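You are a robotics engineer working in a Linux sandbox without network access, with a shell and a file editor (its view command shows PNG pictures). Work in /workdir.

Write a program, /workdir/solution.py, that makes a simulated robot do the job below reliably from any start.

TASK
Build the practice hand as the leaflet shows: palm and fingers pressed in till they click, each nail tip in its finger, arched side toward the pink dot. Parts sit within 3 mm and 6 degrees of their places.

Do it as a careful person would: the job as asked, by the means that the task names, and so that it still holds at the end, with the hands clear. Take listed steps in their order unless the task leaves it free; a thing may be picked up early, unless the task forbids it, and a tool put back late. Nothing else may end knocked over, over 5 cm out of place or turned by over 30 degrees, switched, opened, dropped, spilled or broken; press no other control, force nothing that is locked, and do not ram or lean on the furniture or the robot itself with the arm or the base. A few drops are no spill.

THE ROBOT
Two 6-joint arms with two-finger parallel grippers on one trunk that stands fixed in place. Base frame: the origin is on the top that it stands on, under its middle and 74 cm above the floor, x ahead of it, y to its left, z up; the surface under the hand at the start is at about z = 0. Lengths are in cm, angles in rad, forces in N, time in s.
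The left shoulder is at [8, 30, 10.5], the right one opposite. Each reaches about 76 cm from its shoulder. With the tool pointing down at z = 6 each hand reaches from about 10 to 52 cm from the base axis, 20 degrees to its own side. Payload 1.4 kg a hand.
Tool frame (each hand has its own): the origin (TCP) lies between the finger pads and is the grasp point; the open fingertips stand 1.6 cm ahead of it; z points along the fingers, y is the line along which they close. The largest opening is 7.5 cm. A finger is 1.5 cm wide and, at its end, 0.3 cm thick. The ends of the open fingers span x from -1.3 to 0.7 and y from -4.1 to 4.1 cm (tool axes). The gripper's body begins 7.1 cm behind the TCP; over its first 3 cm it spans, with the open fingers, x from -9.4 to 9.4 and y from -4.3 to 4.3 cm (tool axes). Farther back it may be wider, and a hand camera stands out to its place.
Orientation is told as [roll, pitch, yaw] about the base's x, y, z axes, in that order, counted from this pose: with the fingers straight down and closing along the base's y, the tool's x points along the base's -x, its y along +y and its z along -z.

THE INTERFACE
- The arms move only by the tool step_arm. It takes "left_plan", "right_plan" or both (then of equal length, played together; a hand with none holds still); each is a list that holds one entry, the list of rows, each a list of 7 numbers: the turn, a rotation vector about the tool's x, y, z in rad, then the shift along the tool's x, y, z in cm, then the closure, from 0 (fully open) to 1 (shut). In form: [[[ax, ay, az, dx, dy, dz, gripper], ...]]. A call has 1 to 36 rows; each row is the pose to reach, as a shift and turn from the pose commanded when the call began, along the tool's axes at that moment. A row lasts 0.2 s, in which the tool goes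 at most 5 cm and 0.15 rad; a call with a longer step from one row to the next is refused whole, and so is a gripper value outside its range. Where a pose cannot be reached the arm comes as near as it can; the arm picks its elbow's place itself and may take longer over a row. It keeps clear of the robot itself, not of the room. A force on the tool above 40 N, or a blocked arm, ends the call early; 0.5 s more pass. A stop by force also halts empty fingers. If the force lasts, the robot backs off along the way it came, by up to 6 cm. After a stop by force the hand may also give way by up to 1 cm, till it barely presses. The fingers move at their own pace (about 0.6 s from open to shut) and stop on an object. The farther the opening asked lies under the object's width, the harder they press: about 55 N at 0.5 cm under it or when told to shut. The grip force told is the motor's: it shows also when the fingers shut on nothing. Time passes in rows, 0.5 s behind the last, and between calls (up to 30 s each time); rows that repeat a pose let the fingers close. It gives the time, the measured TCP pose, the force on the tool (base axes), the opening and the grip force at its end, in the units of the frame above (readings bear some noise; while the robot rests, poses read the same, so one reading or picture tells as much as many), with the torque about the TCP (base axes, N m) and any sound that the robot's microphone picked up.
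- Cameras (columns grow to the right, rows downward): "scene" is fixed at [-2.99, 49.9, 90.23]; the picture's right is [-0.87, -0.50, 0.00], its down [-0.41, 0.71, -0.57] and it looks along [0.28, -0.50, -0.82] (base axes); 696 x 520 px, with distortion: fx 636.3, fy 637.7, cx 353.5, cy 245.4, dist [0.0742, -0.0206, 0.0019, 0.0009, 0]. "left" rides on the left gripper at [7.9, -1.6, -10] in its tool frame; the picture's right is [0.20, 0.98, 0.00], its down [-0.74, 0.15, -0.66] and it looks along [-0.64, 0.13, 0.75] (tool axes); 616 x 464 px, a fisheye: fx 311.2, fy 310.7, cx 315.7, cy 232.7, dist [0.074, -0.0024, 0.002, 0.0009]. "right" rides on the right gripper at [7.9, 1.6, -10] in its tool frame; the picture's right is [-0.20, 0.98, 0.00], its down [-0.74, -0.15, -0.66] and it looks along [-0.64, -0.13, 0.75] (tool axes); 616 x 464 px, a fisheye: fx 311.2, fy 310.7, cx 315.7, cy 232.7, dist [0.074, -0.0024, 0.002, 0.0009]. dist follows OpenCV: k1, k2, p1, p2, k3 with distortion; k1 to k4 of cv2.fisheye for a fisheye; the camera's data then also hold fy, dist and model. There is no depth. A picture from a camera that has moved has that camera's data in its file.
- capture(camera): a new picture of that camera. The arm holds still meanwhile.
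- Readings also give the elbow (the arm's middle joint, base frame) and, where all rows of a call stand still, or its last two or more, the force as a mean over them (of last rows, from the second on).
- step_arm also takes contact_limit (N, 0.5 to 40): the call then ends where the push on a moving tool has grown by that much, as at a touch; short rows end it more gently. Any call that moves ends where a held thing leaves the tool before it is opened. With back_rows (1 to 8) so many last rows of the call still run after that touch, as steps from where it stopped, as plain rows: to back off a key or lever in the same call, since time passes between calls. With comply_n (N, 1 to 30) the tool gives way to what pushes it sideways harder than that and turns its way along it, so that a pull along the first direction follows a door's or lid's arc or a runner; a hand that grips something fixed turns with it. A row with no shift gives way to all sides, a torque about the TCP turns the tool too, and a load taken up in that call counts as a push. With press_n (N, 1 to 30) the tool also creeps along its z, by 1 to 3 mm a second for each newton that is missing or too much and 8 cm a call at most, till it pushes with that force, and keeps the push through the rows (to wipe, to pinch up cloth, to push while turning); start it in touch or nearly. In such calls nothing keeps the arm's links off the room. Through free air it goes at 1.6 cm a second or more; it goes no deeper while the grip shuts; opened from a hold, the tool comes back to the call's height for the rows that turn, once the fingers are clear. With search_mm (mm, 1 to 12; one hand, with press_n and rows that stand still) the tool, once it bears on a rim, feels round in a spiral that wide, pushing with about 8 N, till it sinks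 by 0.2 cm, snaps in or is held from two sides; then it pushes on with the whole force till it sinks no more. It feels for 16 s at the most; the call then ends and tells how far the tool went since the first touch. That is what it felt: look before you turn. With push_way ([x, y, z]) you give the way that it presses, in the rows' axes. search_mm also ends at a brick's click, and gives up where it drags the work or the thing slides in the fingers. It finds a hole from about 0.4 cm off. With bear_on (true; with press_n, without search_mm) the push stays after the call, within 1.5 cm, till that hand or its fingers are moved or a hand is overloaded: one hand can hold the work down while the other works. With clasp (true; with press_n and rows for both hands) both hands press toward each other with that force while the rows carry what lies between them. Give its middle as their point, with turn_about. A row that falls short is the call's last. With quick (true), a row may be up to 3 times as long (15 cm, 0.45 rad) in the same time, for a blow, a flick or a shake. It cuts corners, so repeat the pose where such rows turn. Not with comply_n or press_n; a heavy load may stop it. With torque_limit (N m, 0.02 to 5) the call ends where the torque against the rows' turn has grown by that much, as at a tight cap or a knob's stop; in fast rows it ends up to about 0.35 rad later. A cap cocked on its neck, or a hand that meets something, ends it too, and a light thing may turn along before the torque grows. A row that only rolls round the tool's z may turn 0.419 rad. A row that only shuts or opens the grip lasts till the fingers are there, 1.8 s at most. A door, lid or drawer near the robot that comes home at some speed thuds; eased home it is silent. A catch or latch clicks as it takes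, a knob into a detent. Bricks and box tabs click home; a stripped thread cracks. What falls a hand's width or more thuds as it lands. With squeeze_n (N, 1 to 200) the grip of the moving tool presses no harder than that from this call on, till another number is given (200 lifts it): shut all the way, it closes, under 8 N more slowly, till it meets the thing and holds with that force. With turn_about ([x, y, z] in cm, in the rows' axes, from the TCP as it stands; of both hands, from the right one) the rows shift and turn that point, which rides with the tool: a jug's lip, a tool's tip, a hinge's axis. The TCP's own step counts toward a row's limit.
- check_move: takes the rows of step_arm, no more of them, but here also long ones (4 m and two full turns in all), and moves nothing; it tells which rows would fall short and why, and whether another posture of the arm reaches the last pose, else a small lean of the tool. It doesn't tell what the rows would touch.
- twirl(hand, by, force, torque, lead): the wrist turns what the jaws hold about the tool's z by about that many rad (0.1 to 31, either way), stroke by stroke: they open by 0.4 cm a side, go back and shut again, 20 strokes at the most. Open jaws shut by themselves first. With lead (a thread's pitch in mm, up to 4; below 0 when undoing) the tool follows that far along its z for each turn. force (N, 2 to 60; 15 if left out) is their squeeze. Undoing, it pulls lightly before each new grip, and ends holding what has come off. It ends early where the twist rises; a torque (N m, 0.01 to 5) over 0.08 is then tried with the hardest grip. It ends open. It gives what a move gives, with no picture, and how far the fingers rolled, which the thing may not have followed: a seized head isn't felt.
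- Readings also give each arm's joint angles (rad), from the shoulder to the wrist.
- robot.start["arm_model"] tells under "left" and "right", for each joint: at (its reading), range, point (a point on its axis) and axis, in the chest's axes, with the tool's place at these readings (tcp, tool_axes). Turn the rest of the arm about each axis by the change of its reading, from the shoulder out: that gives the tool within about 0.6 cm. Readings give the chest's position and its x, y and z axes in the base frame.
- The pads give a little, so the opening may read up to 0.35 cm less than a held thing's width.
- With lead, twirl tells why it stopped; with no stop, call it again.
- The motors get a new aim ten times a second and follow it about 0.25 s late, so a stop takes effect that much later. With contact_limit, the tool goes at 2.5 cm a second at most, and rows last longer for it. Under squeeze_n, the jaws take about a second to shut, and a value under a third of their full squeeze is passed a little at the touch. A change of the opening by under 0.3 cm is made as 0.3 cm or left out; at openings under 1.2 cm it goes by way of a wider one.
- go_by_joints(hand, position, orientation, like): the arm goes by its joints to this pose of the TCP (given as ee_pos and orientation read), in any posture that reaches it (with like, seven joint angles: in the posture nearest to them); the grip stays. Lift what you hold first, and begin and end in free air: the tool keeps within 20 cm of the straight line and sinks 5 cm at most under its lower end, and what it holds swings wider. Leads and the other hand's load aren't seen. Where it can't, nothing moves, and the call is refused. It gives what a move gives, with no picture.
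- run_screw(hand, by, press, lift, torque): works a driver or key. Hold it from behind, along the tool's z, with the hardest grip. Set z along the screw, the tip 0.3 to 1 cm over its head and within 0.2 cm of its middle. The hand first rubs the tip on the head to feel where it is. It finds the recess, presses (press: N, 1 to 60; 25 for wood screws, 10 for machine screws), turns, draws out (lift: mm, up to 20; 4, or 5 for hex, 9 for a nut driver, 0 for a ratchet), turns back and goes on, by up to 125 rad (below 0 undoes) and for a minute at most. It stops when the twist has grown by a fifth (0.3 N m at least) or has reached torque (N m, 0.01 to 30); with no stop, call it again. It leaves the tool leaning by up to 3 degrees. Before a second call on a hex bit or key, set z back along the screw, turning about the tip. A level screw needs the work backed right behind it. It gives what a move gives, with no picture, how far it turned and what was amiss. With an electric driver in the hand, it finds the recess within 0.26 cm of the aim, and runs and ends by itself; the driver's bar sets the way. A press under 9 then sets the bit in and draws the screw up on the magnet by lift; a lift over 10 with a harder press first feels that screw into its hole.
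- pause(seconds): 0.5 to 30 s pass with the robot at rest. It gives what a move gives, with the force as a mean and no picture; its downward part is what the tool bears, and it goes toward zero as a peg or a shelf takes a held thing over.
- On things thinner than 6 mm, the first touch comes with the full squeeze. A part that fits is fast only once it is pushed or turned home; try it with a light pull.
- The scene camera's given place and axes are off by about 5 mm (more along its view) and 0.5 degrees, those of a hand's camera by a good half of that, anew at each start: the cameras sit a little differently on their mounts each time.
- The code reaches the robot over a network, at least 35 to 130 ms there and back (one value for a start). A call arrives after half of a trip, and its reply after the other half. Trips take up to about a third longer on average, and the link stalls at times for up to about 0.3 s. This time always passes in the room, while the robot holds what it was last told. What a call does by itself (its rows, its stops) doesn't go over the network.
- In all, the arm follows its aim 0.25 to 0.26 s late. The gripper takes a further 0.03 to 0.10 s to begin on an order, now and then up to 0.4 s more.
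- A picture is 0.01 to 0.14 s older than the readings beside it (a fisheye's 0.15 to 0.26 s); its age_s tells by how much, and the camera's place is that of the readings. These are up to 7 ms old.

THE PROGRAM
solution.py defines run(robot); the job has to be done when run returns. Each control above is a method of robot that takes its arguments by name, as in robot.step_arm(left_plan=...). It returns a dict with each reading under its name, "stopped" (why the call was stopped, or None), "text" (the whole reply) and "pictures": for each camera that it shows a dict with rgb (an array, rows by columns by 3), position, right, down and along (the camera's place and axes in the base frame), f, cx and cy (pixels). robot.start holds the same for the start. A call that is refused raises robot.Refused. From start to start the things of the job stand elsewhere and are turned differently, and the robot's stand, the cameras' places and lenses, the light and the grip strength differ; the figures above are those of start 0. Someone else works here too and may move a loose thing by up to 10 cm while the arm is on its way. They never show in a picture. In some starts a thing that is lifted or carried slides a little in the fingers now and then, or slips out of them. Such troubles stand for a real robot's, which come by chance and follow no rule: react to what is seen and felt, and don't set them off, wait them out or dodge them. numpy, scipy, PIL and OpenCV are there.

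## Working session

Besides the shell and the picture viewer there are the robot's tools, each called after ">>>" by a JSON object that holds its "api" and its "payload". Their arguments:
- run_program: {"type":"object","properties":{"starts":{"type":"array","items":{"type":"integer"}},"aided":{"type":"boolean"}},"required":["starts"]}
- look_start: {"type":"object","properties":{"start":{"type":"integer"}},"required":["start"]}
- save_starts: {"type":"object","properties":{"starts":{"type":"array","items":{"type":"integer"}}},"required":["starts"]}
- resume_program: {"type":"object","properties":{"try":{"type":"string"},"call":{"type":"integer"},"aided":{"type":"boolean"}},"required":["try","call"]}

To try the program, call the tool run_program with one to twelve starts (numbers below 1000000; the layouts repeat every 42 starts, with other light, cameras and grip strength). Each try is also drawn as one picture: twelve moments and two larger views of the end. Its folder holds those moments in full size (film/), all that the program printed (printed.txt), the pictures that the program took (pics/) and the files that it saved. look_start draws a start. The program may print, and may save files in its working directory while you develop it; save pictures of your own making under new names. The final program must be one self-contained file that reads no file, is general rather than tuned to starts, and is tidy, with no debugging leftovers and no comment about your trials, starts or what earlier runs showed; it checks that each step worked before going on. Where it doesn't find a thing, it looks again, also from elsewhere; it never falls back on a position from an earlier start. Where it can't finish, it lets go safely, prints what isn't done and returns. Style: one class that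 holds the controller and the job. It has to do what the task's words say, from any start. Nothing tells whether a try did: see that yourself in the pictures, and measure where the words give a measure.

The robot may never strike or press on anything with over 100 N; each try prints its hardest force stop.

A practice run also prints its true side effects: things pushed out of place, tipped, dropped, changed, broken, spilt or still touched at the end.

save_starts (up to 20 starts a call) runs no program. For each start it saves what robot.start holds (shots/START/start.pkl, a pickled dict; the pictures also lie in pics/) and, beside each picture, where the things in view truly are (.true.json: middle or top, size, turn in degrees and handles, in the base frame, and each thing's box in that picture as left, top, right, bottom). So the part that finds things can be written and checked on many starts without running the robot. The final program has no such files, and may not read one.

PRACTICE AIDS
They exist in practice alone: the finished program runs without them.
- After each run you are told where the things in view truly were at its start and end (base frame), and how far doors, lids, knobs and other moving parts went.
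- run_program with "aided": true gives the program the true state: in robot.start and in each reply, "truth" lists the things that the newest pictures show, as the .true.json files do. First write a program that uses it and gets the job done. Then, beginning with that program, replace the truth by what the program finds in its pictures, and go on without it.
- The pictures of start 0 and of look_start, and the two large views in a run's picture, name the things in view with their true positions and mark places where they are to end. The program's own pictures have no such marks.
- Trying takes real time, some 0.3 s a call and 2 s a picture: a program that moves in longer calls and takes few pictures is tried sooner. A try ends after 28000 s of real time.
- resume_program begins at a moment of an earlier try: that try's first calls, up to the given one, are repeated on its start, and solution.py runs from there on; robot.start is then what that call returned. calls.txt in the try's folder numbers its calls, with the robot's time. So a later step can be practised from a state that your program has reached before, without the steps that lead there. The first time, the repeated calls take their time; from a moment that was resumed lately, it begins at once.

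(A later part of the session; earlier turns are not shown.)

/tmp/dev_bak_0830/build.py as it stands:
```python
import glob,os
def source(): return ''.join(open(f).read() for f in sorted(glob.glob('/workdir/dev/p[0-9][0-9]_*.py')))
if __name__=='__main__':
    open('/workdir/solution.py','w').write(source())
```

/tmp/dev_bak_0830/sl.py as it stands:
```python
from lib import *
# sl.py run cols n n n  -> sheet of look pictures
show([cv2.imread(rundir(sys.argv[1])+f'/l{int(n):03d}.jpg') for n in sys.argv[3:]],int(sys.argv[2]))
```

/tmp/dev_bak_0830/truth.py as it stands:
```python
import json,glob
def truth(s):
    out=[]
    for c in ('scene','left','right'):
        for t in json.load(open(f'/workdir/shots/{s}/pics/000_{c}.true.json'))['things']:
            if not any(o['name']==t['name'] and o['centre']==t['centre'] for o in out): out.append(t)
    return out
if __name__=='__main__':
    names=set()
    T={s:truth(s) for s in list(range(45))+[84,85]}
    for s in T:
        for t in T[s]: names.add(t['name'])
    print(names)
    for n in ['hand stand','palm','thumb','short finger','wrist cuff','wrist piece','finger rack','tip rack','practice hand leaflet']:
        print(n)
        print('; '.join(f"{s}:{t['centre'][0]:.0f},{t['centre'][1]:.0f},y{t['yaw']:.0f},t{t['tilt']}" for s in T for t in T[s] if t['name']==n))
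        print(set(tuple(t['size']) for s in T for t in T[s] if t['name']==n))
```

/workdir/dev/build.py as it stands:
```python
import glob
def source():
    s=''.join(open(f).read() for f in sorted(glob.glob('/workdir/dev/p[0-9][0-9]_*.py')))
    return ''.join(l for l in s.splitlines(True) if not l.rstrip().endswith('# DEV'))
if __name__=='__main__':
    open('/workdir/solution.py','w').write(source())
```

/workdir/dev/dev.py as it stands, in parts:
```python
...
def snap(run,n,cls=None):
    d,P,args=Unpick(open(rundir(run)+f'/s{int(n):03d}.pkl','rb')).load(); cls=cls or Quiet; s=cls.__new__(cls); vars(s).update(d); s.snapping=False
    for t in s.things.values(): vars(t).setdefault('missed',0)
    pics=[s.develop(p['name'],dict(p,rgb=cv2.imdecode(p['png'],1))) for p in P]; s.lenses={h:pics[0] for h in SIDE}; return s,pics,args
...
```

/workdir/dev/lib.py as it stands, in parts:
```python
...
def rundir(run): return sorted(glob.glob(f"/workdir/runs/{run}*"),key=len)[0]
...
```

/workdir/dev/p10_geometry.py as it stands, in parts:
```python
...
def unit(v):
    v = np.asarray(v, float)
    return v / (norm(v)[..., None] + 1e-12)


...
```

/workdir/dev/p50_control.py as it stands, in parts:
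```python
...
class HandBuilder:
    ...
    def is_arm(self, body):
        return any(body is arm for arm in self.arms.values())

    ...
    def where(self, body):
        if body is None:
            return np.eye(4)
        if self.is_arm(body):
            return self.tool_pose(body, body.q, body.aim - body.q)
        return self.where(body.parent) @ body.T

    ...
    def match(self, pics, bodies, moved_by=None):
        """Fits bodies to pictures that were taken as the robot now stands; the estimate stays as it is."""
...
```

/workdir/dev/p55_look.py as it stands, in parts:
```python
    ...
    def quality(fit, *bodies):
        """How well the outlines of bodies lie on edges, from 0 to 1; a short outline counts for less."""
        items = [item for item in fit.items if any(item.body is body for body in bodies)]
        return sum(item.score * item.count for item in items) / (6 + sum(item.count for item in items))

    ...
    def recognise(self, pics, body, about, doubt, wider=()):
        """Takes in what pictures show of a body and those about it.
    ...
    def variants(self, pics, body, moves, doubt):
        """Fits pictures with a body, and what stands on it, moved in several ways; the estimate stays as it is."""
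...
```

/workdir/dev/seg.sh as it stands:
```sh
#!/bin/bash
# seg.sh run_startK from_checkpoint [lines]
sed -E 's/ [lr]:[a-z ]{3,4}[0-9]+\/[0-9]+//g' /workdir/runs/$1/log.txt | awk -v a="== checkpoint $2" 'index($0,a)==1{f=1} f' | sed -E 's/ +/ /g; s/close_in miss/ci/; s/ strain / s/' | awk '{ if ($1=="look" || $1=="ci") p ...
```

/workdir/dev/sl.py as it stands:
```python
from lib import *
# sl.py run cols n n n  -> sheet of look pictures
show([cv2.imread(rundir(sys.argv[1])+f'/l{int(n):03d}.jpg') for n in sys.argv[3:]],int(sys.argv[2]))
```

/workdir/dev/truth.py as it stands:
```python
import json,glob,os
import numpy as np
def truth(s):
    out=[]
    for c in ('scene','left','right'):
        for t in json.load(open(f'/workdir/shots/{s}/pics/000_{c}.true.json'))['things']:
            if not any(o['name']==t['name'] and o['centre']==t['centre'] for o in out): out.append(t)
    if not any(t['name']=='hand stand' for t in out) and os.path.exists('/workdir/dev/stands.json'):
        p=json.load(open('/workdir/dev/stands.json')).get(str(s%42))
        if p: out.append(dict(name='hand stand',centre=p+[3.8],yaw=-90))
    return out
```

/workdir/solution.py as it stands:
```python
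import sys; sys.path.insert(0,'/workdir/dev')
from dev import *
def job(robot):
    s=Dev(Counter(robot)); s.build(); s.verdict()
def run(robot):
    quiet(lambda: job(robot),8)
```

```bash
cd /workdir/dev; python build.py; cp ../solution.py sol_v3.py; mkdir -p old045; cp p[0-9][0-9]_*.py old045/; W=170 ./seg.sh 045_start122 red 60 | head -64
```

```text
== checkpoint red nail: call 627 t=1296
 TRUE red nail 0,1,1/-1/0 stand [26.0, 0.0] -90.0
pick purple nail right 11.1 tool z [ 0. -0.174 -0.985] y [-1. 0. 0.]
 look 132 tip ra q0.85 try0 s8; ci 2.2 [-0.751 0.602 -1.096]; ci 0 [0.464 1.32 1.465]; ci 0 [-1.969 -1.266 -0.938]; ci 0 [ 2.48 -1.425 -0.812]; ci 0 [-0.72 0.763 0.012]; 
 look 133 tip ra q0.84 try0 s5; look 134 tip ra q0.76 tryj0.00 s37; look 135 tip ra q0.84 tryj0.59 s3; jam [357. 419.]
purple nail: the purple nail jams in its rack
 way 275 182
 look 136 tip ra q0.83 try0 s18; look 137 purple q0.73 try0 s2;pick purple nail right 11.8 tool z [ 0. -0.643 -0.766] y [-1. 0. 0.]
 look 138 tip ra q0.80 try0 s10; ci 2.2 [-0.869 -0.285 -0.714]; ci 0 [0.304 0.907 0.316]; grasp width 0.92 1.0
 look 139 tip ra q0.79 try0 s12; look 140 tip ra q0.80 tryj0.00 s5; look 141 tip ra q0.73 tryj0.57 s7; jam [340. 308.]
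 look 142 purple q0.53 try50 s1 ;held inf 7.8
 look 143 purple q0.38 try50 s0 ;purple nail: the purple nail doesn't show in the jaws
held inf 7.8
 look 144 purple q0.38 try50 s0 ;purple nail: the purple nail doesn't show in the jaws
held inf 7.8
 look 145 purple q0.37 try50 s1 ;purple nail: the purple nail doesn't show in the jaws
 search 146 purpl+2.0/65,2.0/64
 search 147 purpl+2.0/65,2.0/65
 look 148 purple q0.65 try0 s0; arch 0.66 0.58 -> 0.09
pick purple nail left 11.3 tool z [ 0.208 -0.978 0. ] y [ 0. 0. -1.]
 look 149 purple q0.56 try8a s7; arch 0.70 0.71 -> 0.07
 ci 2.2 [ 0.778 -1.029 -2.801]; ci 0 [ 1.148 -0.275 -0.858]; grasp width 3.42 3.52
 look 150 purple q0.66 try0 s5; arch 0.66 0.73 -> 0.01
held inf 9.6
 look 151 purple q0.65 try0 s1; arch 0.66 0.73 -> -0.06
purple nail: the purple nail is arched the other way
held inf 9.7
 look 152 purple q0.71 try1 s3; arch 0.72 0.63 -> 0.15
 look 153 purple q0.65 try8 s3; arch 0.65 0.61 -> 0.19
 ci 2.2 [-1.912 -0.222 -0.3 ]; ci 0 [ 0.169 -0.346 0.208]; grasp width 1.11 1.2
 look 154 purple q0.67 try0 s5; arch 0.67 0.59 -> 0.27
held inf 5.2
 look 155 purple q0.54 try50 s4; arch 0.50 0.65 -> 0.12
 look 156 purple q0.47 try8a s5; arch 0.45 0.47 -> 0.11
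purple nail: no room for the jaws at the purple nail
held inf None
 search 157 purpl+2.1/73,2.1/73
 look 158 purple q0.73 try0 s0; arch 0.74 0.58 -> 0.16
shove left 9.1 [6.556 0.687 0. ] (-31.9 -0.0 -27.8|-0.1 70.9 0.1)
 look 159 purple q0.76 try0 s5; arch 0.77 0.68 -> 0.24
 ci 2.2 [ 0.218 0.709 -1.197]; ci 0 [-0.68 1.418 -1.046]; search 160 purpl+2.0/70,2.0/72
 look 161 purple q0.71 try0 s0; arch 0.70 0.71 -> -0.01
purple nail: the purple nail is arched the other way
pick purple nail right 12.3 tool z [0.208 0.978 0. ] y [0. 0. 1.]
 look 162 purple q0.76 try0 s3; arch 0.77 0.75 -> 0.03
 ci 2.2 [ 1.666 -1.63 0.259]; ci 0 [ 1.785 2.031 -3.54 ]; ci 0 [ 0.648 0.371 -3.458]; grasp width 3.42 3.52
 look 163 purple q0.75 try0 s1; arch 0.74 0.69 -> 0.09
held inf 9.4
 look 164 purple q0.73 try0 s0; arch 0.73 0.68 -> 0.14
 look 165 purple q0.75 try0 s6; arch 0.75 0.70 -> 0.18
 ci 2.2 [ 1.358 -0.372 -1.101]; ci 0 [ 0.469 -1.046 -1.265]; grasp width 1.08 1.2
 look 166 purple q0.72 try0 s1; arch 0.72 0.60 -> 0.31
held inf 4.8
 look 167 purple q0.63 try0 s1; look 168 purple q0.63 try8 s9; ci 2.2 [1.377 0.653 0.334]; ci 0 [-0.043 -0.753 -0.329]; grasp width 0.2 0.32
 look 169 purple q0.77 try0 s3;held 1.0 False
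 look 170 purple q0.77 try8 s39; look 171 purple q0.74 try0 s15; peck 0 miss ( -0.3 -0.2 -0.5|-0.0 -0.0 -0.2) off ( -0.3 -3.2 3.5|-0.3 0.4 0.1)
 look 172 purple q0.74 try0 s8; peck 1 miss ( -0.3 0.3 -0.6|-0.3 -0.1 0.3) off ( -0.0 0.2 -7.2|-0.6 -0.1 0.7)
 look 173 purple q0.74 try0 s5; down ( 0.2 0.3 0.1| 0.3 0.4 0.8)
 look 174 purple q0.78 try0 s6; released ( 0.2 0.3 -0.2|-0.1 -0.4 0.5) []
 push left 1.0 [ 0.198 0.643 -0.74 ] [-0.966 0. -0.259]
```

```bash
cd /workdir/dev; python sl.py 045_start122 4 138 139 142 143 150 154 155 156
```

```text
(no output)
```

View /workdir/out/a.png

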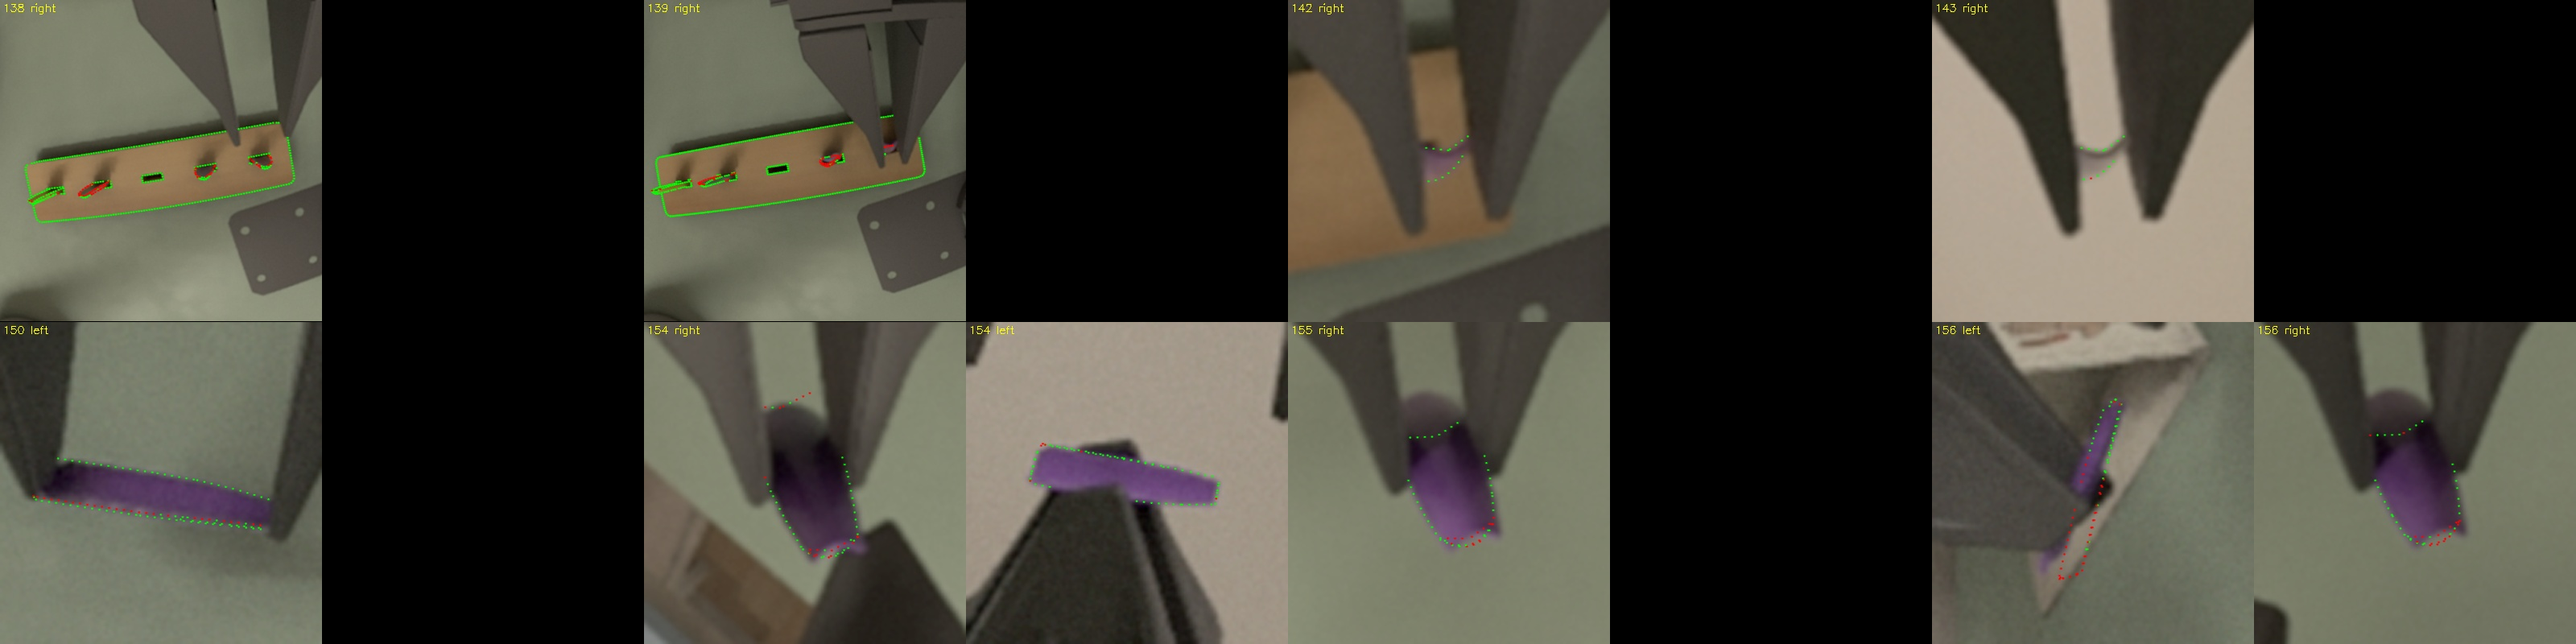

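```bash
cd /workdir/dev; cat > t1.py <<'EOF'
from dev import *
import re
D={'old':[0.05,0.05,0.1,0.01,0.01,0.05],'mid':[0.15,0.15,0.15,0.03,0.02,0.1],'big':[0.25,0.25,0.25,0.08,0.04,0.2]}
def ev(run,n):
    s,pics,args=snap(run,n); p=args[0]
    if not s.recognise(pics,p,args[1],args[2],args[3][:4]): return None
    out=[]
    for d in D.values():
        f=s.variants(pics,p,[np.eye(4),HALF_TURN],d); out.append(s.quality(f[0],p)-s.quality(f[1],p))
    st='lie' if p.parent is None else ('held%.1f/%d'%(p.parent.hold.width,len(pics)) if s.is_arm(p.parent) else 'seat%d'%len(pics))
    eye=s.where(s.cameras[pics[0]['name']])[:3,3]; v=unit(app(inv(s.where(p)),eye)-[0,0,1.7])
    return st,np.round(out,2),np.round(v,1)
for run in sys.argv[1:]:
    for l in open(rundir(run)+'/log.txt'):
        m=re.match(r' +look (\d+) (red|purple|yellow|teal|blue)',l)
        if m:
            r=ev(run,m[1])
            if r and (r[0]!='held0.3/2' or int(m[1])%3==0): print(run[-3:],m[1],m[2],*r,flush=True)
EOF
(python t1.py 045_start122 > /tmp/a0.txt &); python t1.py 044_start180 > /tmp/a1.txt; sleep 5; paste <(cut -c5-75 /tmp/a0.txt | awk '{printf "%-68s\n",$0}') <(cut -c5-75 /tmp/a1.txt) | head -75
```

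```text
120 red seat1 [0.05 0.04 0.02] [0.7 0.2 0.7]                        	22 purple seat1 [0.21 0.11 0.13] [ 0.8 -0.2  0.6]
126 red held0.3/2 [0.16 0.14 0.17] [-0.8 -0.2  0.5]                 	29 purple lie [0.03 0.03 0.03] [ 0.2  0.8 -0.5]
129 red seat2 [0.25 0.25 0.26] [-0.8 -0.2  0.6]                     	32 purple lie [0.01 0.   0.03] [0.2 1.  0.1]
130 red seat1 [0.1  0.09 0.04] [-0.4 -0.8  0.4]                     	33 purple held3.5/1 [-0.  0.  0.] [0.5 0.9 0.1]
131 red seat1 [0.13 0.06 0.1 ] [-0.8 -0.5  0.2]                     	34 purple held3.5/1 [0. 0. 0.] [0.5 0.8 0.1]
137 purple seat1 [0.08 0.07 0.05] [-0.2 -0.8  0.6]                  	35 purple held3.5/2 [0.11 0.1  0.1 ] [-0.1 -0.6  0.8]
142 purple held1.0/1 [0.11 0.08 0.05] [-0.1 -0.1  1. ]              	36 purple held1.2/2 [0.08 0.06 0.06] [-0.1 -0.6  0.8]
148 purple lie [0.09 0.12 0.12] [ 0.   0.7 -0.8]                    	37 purple held1.2/1 [0.24 0.24 0.24] [-0.1 -0.6  0.8]
149 purple lie [-0.01 -0.07 -0.08] [-0.7  0.7  0.1]                 	38 purple held1.2/2 [0.17 0.2  0.17] [ 0.9 -0.1  0.5]
150 purple held3.5/1 [-0.06 -0.08 -0.09] [-0.8  0.5  0.1]           	39 purple held0.3/2 [0.07 0.07 0.08] [ 0.9 -0.1  0.4]
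151 purple held3.5/1 [-0.07 -0.09 -0.07] [-0.8  0.5  0.1]           	42 purple held0.3/2 [0.2  0.2  0.21] [ 0.9 -0.2  0.4]
152 purple held3.5/1 [0.09 0.08 0.08] [ 0.8 -0.5  0.1]              	44 purple seat2 [0.1 0.1 0.1] [ 0.9 -0.1  0.4]
153 purple held3.5/2 [0.04 0.02 0.02] [-0.1  0.7  0.7]              	45 purple seat1 [0.08 0.1  0.1 ] [ 0.4 -0.5  0.7]
154 purple held1.2/2 [0.08 0.07 0.06] [-0.1  0.6  0.8]              	46 purple seat1 [0.19 0.17 0.21] [ 0.9 -0.4  0.2]
155 purple held1.2/1 [-0.18 -0.21 -0.24] [-0.1  0.6  0.8]           	55 yellow lie [-0.05 -0.06 -0.04] [ 0.3 -0.7 -0.7]
156 purple held1.2/2 [-0.02 -0.02  0.07] [-0.9 -0.1  0.4]           	58 yellow lie [-0.01 -0.   -0.03] [0.3 0.9 0.2]
158 purple lie [0.16 0.16 0.16] [ 0.3 -0.6 -0.8]                    	60 yellow lie [0.1  0.12 0.15] [ 0.1  0.7 -0.7]
159 purple lie [0.09 0.09 0.09] [ 0.1 -0.8  0.5]                    	61 yellow lie [ 0.01 -0.04 -0.03] [-0.7  0.7 -0.1]
161 purple lie [-0.01 -0.02 -0.03] [ 0.6  0.7 -0.3]                 	62 yellow held3.5/1 [-0.06 -0.1  -0.1 ] [-0.8  0.6 -0.1]
162 purple lie [0.02 0.02 0.02] [-0.6 -0.8  0.1]                    	63 yellow held3.5/1 [-0.08 -0.1  -0.11] [-0.8  0.6 -0.1]
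163 purple held3.5/1 [0.05 0.07 0.06] [-0.7 -0.7  0.1]              	64 yellow held3.5/1 [0.08 0.09 0.11] [ 0.9 -0.5 -0.1]
164 purple held3.5/1 [0.05 0.05 0.06] [-0.7 -0.7  0.1]              	65 yellow held3.5/2 [-0.02  0.01  0.01] [0.1 0.7 0.7]
165 purple held3.5/2 [0.04 0.04 0.03] [0.1 0.7 0.7]                 	66 yellow held1.2/2 [0.07 0.09 0.05] [0.1 0.6 0.8]
166 purple held1.2/2 [0.12 0.07 0.07] [0.2 0.6 0.8]                 	67 yellow held1.2/1 [-0.24 -0.23 -0.21] [0.1 0.6 0.8]
167 purple held1.2/1 [0.09 0.09 0.12] [0.1 0.6 0.8]                 	70 yellow lie [0.22 0.25 0.22] [ 0.2 -0.6  0.7]
168 purple held1.2/2 [0.06 0.07 0.05] [ 0.9 -0.1  0.4]              	71 yellow lie [-0.    0.01  0.  ] [-0.6 -0.8 -0.1]
171 purple held0.3/2 [0.16 0.16 0.15] [ 1.  -0.2  0.2]              	72 yellow held3.5/1 [0.08 0.06 0.06] [-0.7 -0.7 -0.1]
174 purple seat2 [0.2  0.18 0.18] [ 0.9 -0.2  0.3]                  	74 yellow lie [0.19 0.2  0.16] [ 0.2 -0.7 -0.7]
175 purple seat1 [0.09 0.06 0.09] [-0.6 -0.7  0.4]                  	75 yellow lie [0.02 0.01 0.02] [-0.5 -0.9  0.1]
176 purple seat1 [0.13 0.15 0.14] [-0.8 -0.5  0.2]                  	76 yellow held3.5/1 [0.02 0.04 0.05] [-0.6 -0.8  0.1]
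183 yellow held0.3/2 [0.13 0.14 0.16] [-0.9 -0.2  0.4]              	77 yellow held3.5/1 [0.03 0.03 0.04] [-0.6 -0.8  0.1]
185 yellow seat2 [0.1  0.08 0.08] [-0.8 -0.2  0.5]                  	78 yellow held3.5/2 [0.07 0.03 0.02] [-0.6  0.   0.8]
186 yellow seat1 [0.07 0.04 0.06] [-0.6 -0.7  0.4]                  	84 yellow held0.3/2 [0.06 0.07 0.08] [-0.1  0.2  1. ]
187 yellow seat1 [0.17 0.14 0.13] [-0.7 -0.6  0.2]                  	87 yellow held0.3/2 [-0.01 -0.01  0.03] [-0.7  0.1 -0.7]
	90 yellow held0.3/2 [0.1 0.1 0.1] [ 0.6 -0.1  0.8]
	93 yellow held0.3/2 [0.2  0.22 0.09] [ 0.6 -0.1  0.8]
	94 yellow seat2 [0.11 0.04 0.04] [ 0.6 -0.1  0.8]
	95 yellow seat1 [0.07 0.09 0.08] [ 0.4 -0.6  0.7]
	96 yellow seat1 [0.16 0.15 0.16] [ 0.8 -0.6  0.2]
	103 teal lie [0.12 0.15 0.1 ] [0.2 0.6 0.8]
	104 teal lie [0.19 0.23 0.39] [-0.1  0.2  1. ]
	106 teal lie [0.18 0.19 0.16] [0.2 0.5 0.8]
	107 teal lie [0.01 0.01 0.  ] [0.6 0.8 0.1]
	108 teal held3.5/1 [ 0.02 -0.   -0.01] [0.4 0.9 0.1]
	109 teal held3.5/1 [-0.   -0.01 -0.1 ] [0.4 0.9 0.1]
	110 teal held3.5/2 [0.11 0.1  0.08] [-0.1 -0.6  0.8]
	111 teal held1.2/2 [0.07 0.05 0.08] [-0.1 -0.6  0.8]
	112 teal held1.2/1 [0.19 0.16 0.15] [-0.1 -0.6  0.8]
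	113 teal held1.2/2 [0.18 0.17 0.17] [ 0.8 -0.1  0.5]
	114 teal held0.3/2 [0.1  0.09 0.07] [ 0.9 -0.1  0.4]
	117 teal held0.3/2 [0.14 0.14 0.12] [ 0.9 -0.1  0.4]
	119 teal seat2 [0.12 0.11 0.13] [ 0.9 -0.1  0.5]
	120 teal seat1 [0.12 0.1  0.08] [ 0.4 -0.7  0.6]
	121 teal seat1 [0.17 0.14 0.14] [ 0.8 -0.6  0.1]
```

```bash
cd /workdir; ls; ls dev; wc -l dev/p*.py solution.py; cmp solution.py dev/sol_v3.py && echo same
```

```text
dev
out
pics
runs
shots
solution.py
start0
__pycache__
a1.py
a2.py
b1.py
b2.py
b3.py
b_drop.py
b_flat.py
b_jam.py
bdrop.py
bl.sh
blind.py
build.py
c1.py
c2.py
c3.py
cams.pkl
col.py
ctl.py
dev.py
e.py
e1.py
e2.py
e3.py
ed.py
expl.py
f1.py
f2.py
g1.py
g2.py
g3.py
k0.py
kin.py
kin_old.py
leaf.py
lg.py
lib.py
lp.sh
m_fing.py
m_palm.py
m_palm2.py
m_rest.py
mock.py
models.py
mv.py
n1.py
n2.py
nl.py
ntl.py
nz.py
old034
old039
old040
old045
p10_geometry.py
p20_shapes.py
p22_space.py
p25_parts.py
p30_vision.py
p35_search.py
p50_control.py
p55_look.py
p57_find.py
p60_plan.py
p70_hands.py
p80_job.py
palm.pkl
pk.py
provoke.py
q1.py
qs.py
r1.py
r2.py
r3.py
rel.py
rl.py
roll.py
rs.py
s1.py
seg.sh
sf.py
sheet.py
short.pkl
sl.py
sol_v1.py
sol_v2.py
sol_v3.py
stands.json
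t1.py
t2.py
t3.py
t_chain.py
t_find.py
t_plan.py
thumb.pkl
tl.py
truth.py
v1.py
v2.py
v3.py
v4.py
vis.py
vs.py
vt.py
vz.py
w1.py
whole.py
why.py
x_collide.py
yw.py
   242 dev/p10_geometry.py
    86 dev/p20_shapes.py
   152 dev/p22_space.py
   194 dev/p25_parts.py
   204 dev/p30_vision.py
    70 dev/p35_search.py
   443 dev/p50_control.py
   178 dev/p55_look.py
   226 dev/p57_find.py
   220 dev/p60_plan.py
   370 dev/p70_hands.py
    90 dev/p80_job.py
    13 dev/pk.py
    17 dev/provoke.py
  2446 solution.py
  4951 total
same
```

```bash
cd /workdir/dev; cat p55_look.py
```

```text
    # ------------------------------------------------------------ looking

    def balance(self, pic):
        """Sets a camera's white from the green of the table."""
        x, y = grid(np.arange(5.0, 55), np.arange(-45.0, 55))
        pixels = project(pic, app(inv(self.where(self.cameras[pic["name"]])), np.c_[x, y, 0 * x]))
        colours = sample(cv2.blur(pic["rgb"].astype(np.float32), (5, 5)), pixels[None, in_picture(pic, pixels)])[0]
        colours = colours[colours[:, 1] > 0.6 * np.percentile(colours[:, 1], 90)]
        redness = chroma(colours)[:, 0]
        table = np.median(colours[redness < np.percentile(redness, 10) + 0.06], 0)
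        red, yellow = TONES[TABLE]
        self.gains[pic["name"]] = (124 * np.exp([red, 0, red / 2 - yellow]) - 4) / table

    def calibrate_cameras(self):
        """Finds how each hand's camera sits from its own jaws, at two openings."""
        for closure in (0.5, 0.0):
            for arm in self.arms.values():
                arm.closure = closure
            self.play({hand: [arm.aim] * 5 for hand, arm in self.arms.items()})
            for hand, arm in self.arms.items():
                pic = self.capture(hand)
                for _ in range(2):
                    self.accept(self.match([pic], [arm]))

    def share_seen(self, arm, eyes, points, hiding):
        """For camera poses, the share of the points that neither the gripper nor the given balls hide."""
        local, pic = app(inv(eyes), points), self.lenses[arm.name]
        seen = in_picture(pic, project(pic, local), 20) & ~behind_balls(local, carried(inv(eyes), hiding))
        for opening in (arm.opening - 0.8, arm.opening + 0.8):
            ahead = depth(unit(local).reshape(-1, 3), gripper_mesh(opening), inv(self.cameras[arm.name].T))
            seen &= ahead.reshape(seen.shape) > norm(local)
        return seen.mean(-1)

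    def viewpoints(self, arm, points, reach, dips, ignore=(), partner=None, count=4000):
        """Free postures whose camera looks at some points: joints, camera poses and the share seen."""
        heading, dip, roll, far, x, y = self.rng.uniform([-np.pi, dips[0], -np.pi, reach[0], -0.15, -0.25],
                                                         [np.pi, dips[1], np.pi, reach[1], 0.5, 0.25], (count, 6)).T
        R = rz(heading) @ ry(dip + np.pi / 2) @ rz(roll)
        eyes = pose(R @ rx(-x) @ ry(y), points.mean(0) - far[:, None] * R[:, :, 2])
        q = self.joints_for(arm, eyes @ inv(self.cameras[arm.name].T))
        k = np.flatnonzero(margin(q) > 0.08)[:400]
        k = k[self.room(arm, q[k], partner=None if partner is None else np.vstack(partner)) > 2.5][:150] if len(k) else k
        if not len(k):
            return q[k], eyes[k], far[k]
        other = self.other(arm)
        hiding = [carried(self.where(t), t.kind.balls) for t in self.found() if not any(t is i for i in ignore)]
        hiding = np.vstack(hiding + [self.arm_balls(other, other.q) if partner is None else partner[1]])
        hiding = hiding[norm(hiding[:, :3] - points.mean(0)) < reach[1] + 4]
        return q[k], eyes[k], self.share_seen(arm, eyes[k], points, hiding)

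    def settle(self):
        self.read(self.robot.pause(seconds=0.6))

    def watch(self, arm, points, reach, dips, ignore=(), partner=None, prefer=None):
        """Takes an arm's camera to where it sees some points well; prefer(ways) rates the sides to look from."""
        q, eyes, share = self.viewpoints(arm, points, reach, dips, ignore, partner, 8000)
        ways = eyes[:, :3, 3] - points.mean(0)
        merit = 3 * share - 0.06 * norm(ways) - 0.1 * norm(q - arm.q) + (prefer(unit(ways)) if prefer else 0)
        for k in np.argsort(-merit)[:4]:
            if share[k] > 0.5:
                way = self.route(arm, q[k])
                if way is not None:
                    return self.follow({arm.name: way})
        return False

    @staticmethod
    def quality(fit, *bodies):
        """How well the outlines of bodies lie on edges, from 0 to 1; a short outline counts for less."""
        items = [item for item in fit.items if any(item.body is body for body in bodies)]
        return sum(item.score * item.count for item in items) / (6 + sum(item.count for item in items))

    def explain(self, pics, body, about, story, start):
        """Fits pictures under one story of what has moved, beginning from a change of the estimate."""
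        self.loosen(body, story.doubt)
        for thing in about:
            if thing.parent is None and thing is not body:
                self.loosen(thing, story.nudged * np.array([1, 1, 0, 0, 0, 0.2]))
        for pic in pics:
            offsets = self.arms[pic["name"]].slot.start + np.arange(6)
            self.spread[offsets, offsets] += story.astray ** 2
        self.correct(start)
        fit = self.match(pics, [body, *about], start)
        flaws = sum(max(0.7 - item.score, 0) * min(item.count / 150, 1) for item in fit.items)
        merit = self.quality(fit, body) - 0.5 * flaws - story.price - 0.0015 * fit.strain
        return SimpleNamespace(merit=merit, fit=fit, story=story, change=start + fit.change, memory=self.memory())

    def recognise(self, pics, body, about, doubt, wider=()):
        """Takes in what pictures show of a body and those about it.

        It may have moved as far as `doubt` says. While that fits badly, less likely stories are tried: the
        things about it were nudged, the arms are astray, or one of the `wider` doubts holds.
        """
        def story(doubt, price, nudged=0.0, astray=0.0, scatter=0.0):
            return SimpleNamespace(doubt=doubt, price=price, nudged=nudged, astray=astray, scatter=scatter)

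        self.snapshot(pics, body, about, doubt, wider)  # DEV
        stories = [story(0.03 * doubt, 0), story(doubt, 0.015), story(doubt, 0.03, 0.25), None, story(doubt, 0.03, astray=0.008),
                   story(doubt, 0.05, 1.0), story(doubt, 0.05, astray=0.025), story(doubt, 0.015, scatter=1), None]
        for k, wide in enumerate(wider):
            stories += [story(wide, 0.04, scatter=1)] + [None] * (k % 2)
        memory, best = self.memory(), None
        for attempt, told in enumerate(stories):
            start = np.zeros(len(self.spread)) if told else best.change.copy()
            start[body.slot] += self.rng.multivariate_normal(np.zeros(6), (told or best.story).doubt) * (told.scatter if told else 0.2)
            trial = self.explain(pics, body, about, told or best.story, start)
            self.recall(memory)
            best = trial if best is None or trial.merit > best.merit else best
            if best.merit > (0.62 if attempt < 8 else 0.5) and best.fit.strain < (30 if attempt < 8 else 60):
                break
        self.recall(best.memory)
        self.seen(pics, best.fit, body, f"{attempt}{'n' * (best.story.nudged > 0)}{'a' * (best.story.astray > 0)}")  # DEV
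        if self.quality(best.fit, body) < 0.44:
            self.recall(memory)
            return False
        self.accept(best.fit)
        self.fit = best.fit
        return True

    def variants(self, pics, body, moves, doubt):
        """Fits pictures with a body, and what stands on it, moved in several ways; the estimate stays as it is."""
        memory, fits = self.memory(), []
        for T in moves:
            self.reframe(body, T)
            self.loosen(body, doubt)
            fit = self.match(pics, [thing for thing in self.found() if self.rides_on(thing, body)])
            fit.merit, fit.memory = sum(item.count * (item.score - 0.35) for item in fit.items), self.memory()
            fits.append(fit)
            self.recall(memory)
        return fits

    def check_way(self, pic, rack):
        """Turns a rack end for end if what stands in it shows better that way."""
        fits = self.variants([pic], rack, [np.eye(4), HALF_TURN], SLIGHT)
        print('   way %.0f %.0f' % (fits[0].merit, fits[1].merit))  # DEV
        if fits[1].merit > fits[0].merit + CLEAR_MARGIN:
            self.reframe(rack, HALF_TURN)

    def check_arch(self, part):
        """Weighs up, look by look, to which side a nail that has lain loose is arched; its ends tell."""
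        fits = self.variants(self.fit.pics, part, [np.eye(4), HALF_TURN], [0.05, 0.05, 0.1, 0.01, 0.01, 0.05])
        part.arched += self.quality(fits[0], part) - self.quality(fits[1], part)
        print('   arch %.2f %.2f -> %.2f' % (self.quality(fits[0], part), self.quality(fits[1], part), part.arched))  # DEV
        if part.arched < 0:
            self.reframe(part, HALF_TURN)
            part.arched, part.home = -part.arched, False
            raise Trouble(f"the {part.name} is arched the other way")

    def check_roll(self, part):
        """Tries a finger that has lain loose at several rolls in the latest pictures; the ledge at its tip tells."""
        if part.arched < 0.3:
            self.check_arch(part)
        if not part.may_have_rolled:
            return
        rolls = np.arange(0, 6, np.pi / (4 if part.parent is None else 2))
        fits = self.variants(self.fit.pics, part, pose(rz(rolls)), [0.01, 0.01, 0.02, 0.005, 0.005, 0.25])
        merits = np.array([fit.merit for fit in fits]) - CLEAR_MARGIN * (rolls > 0)
        print('   roll', np.round(merits[1:] + CLEAR_MARGIN - merits[0]))  # DEV
        if merits.argmax() > 0:
            self.recall(fits[merits.argmax()].memory)
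            self.accept(fits[merits.argmax()])
            raise Trouble(f"the {part.name} is turned another way")
        part.may_have_rolled = part.parent is None or merits[0] - merits[np.cos(rolls) < 0.1].max() < 3 * CLEAR_MARGIN

    def shows(self, body):
        """Whether the latest pictures leave it open that a body is where it is thought to be."""
        items = [item for item in self.fit.items if item.body is body]
        return sum(item.count for item in items) < 40 or self.quality(self.fit, body) > 0.3

    def study(self, arms, body, about, doubt, wider=()):
        self.settle()
        return self.recognise([self.capture(arm.name) for arm in arms], body, about, doubt, wider)

    def family(self, body):
        """The things that belong with a body: all that stands on the same thing on the table."""
        while body.parent is not None and not self.is_arm(body.parent):
            body = body.parent
        return [thing for thing in self.found() if self.rides_on(thing, body)]
```

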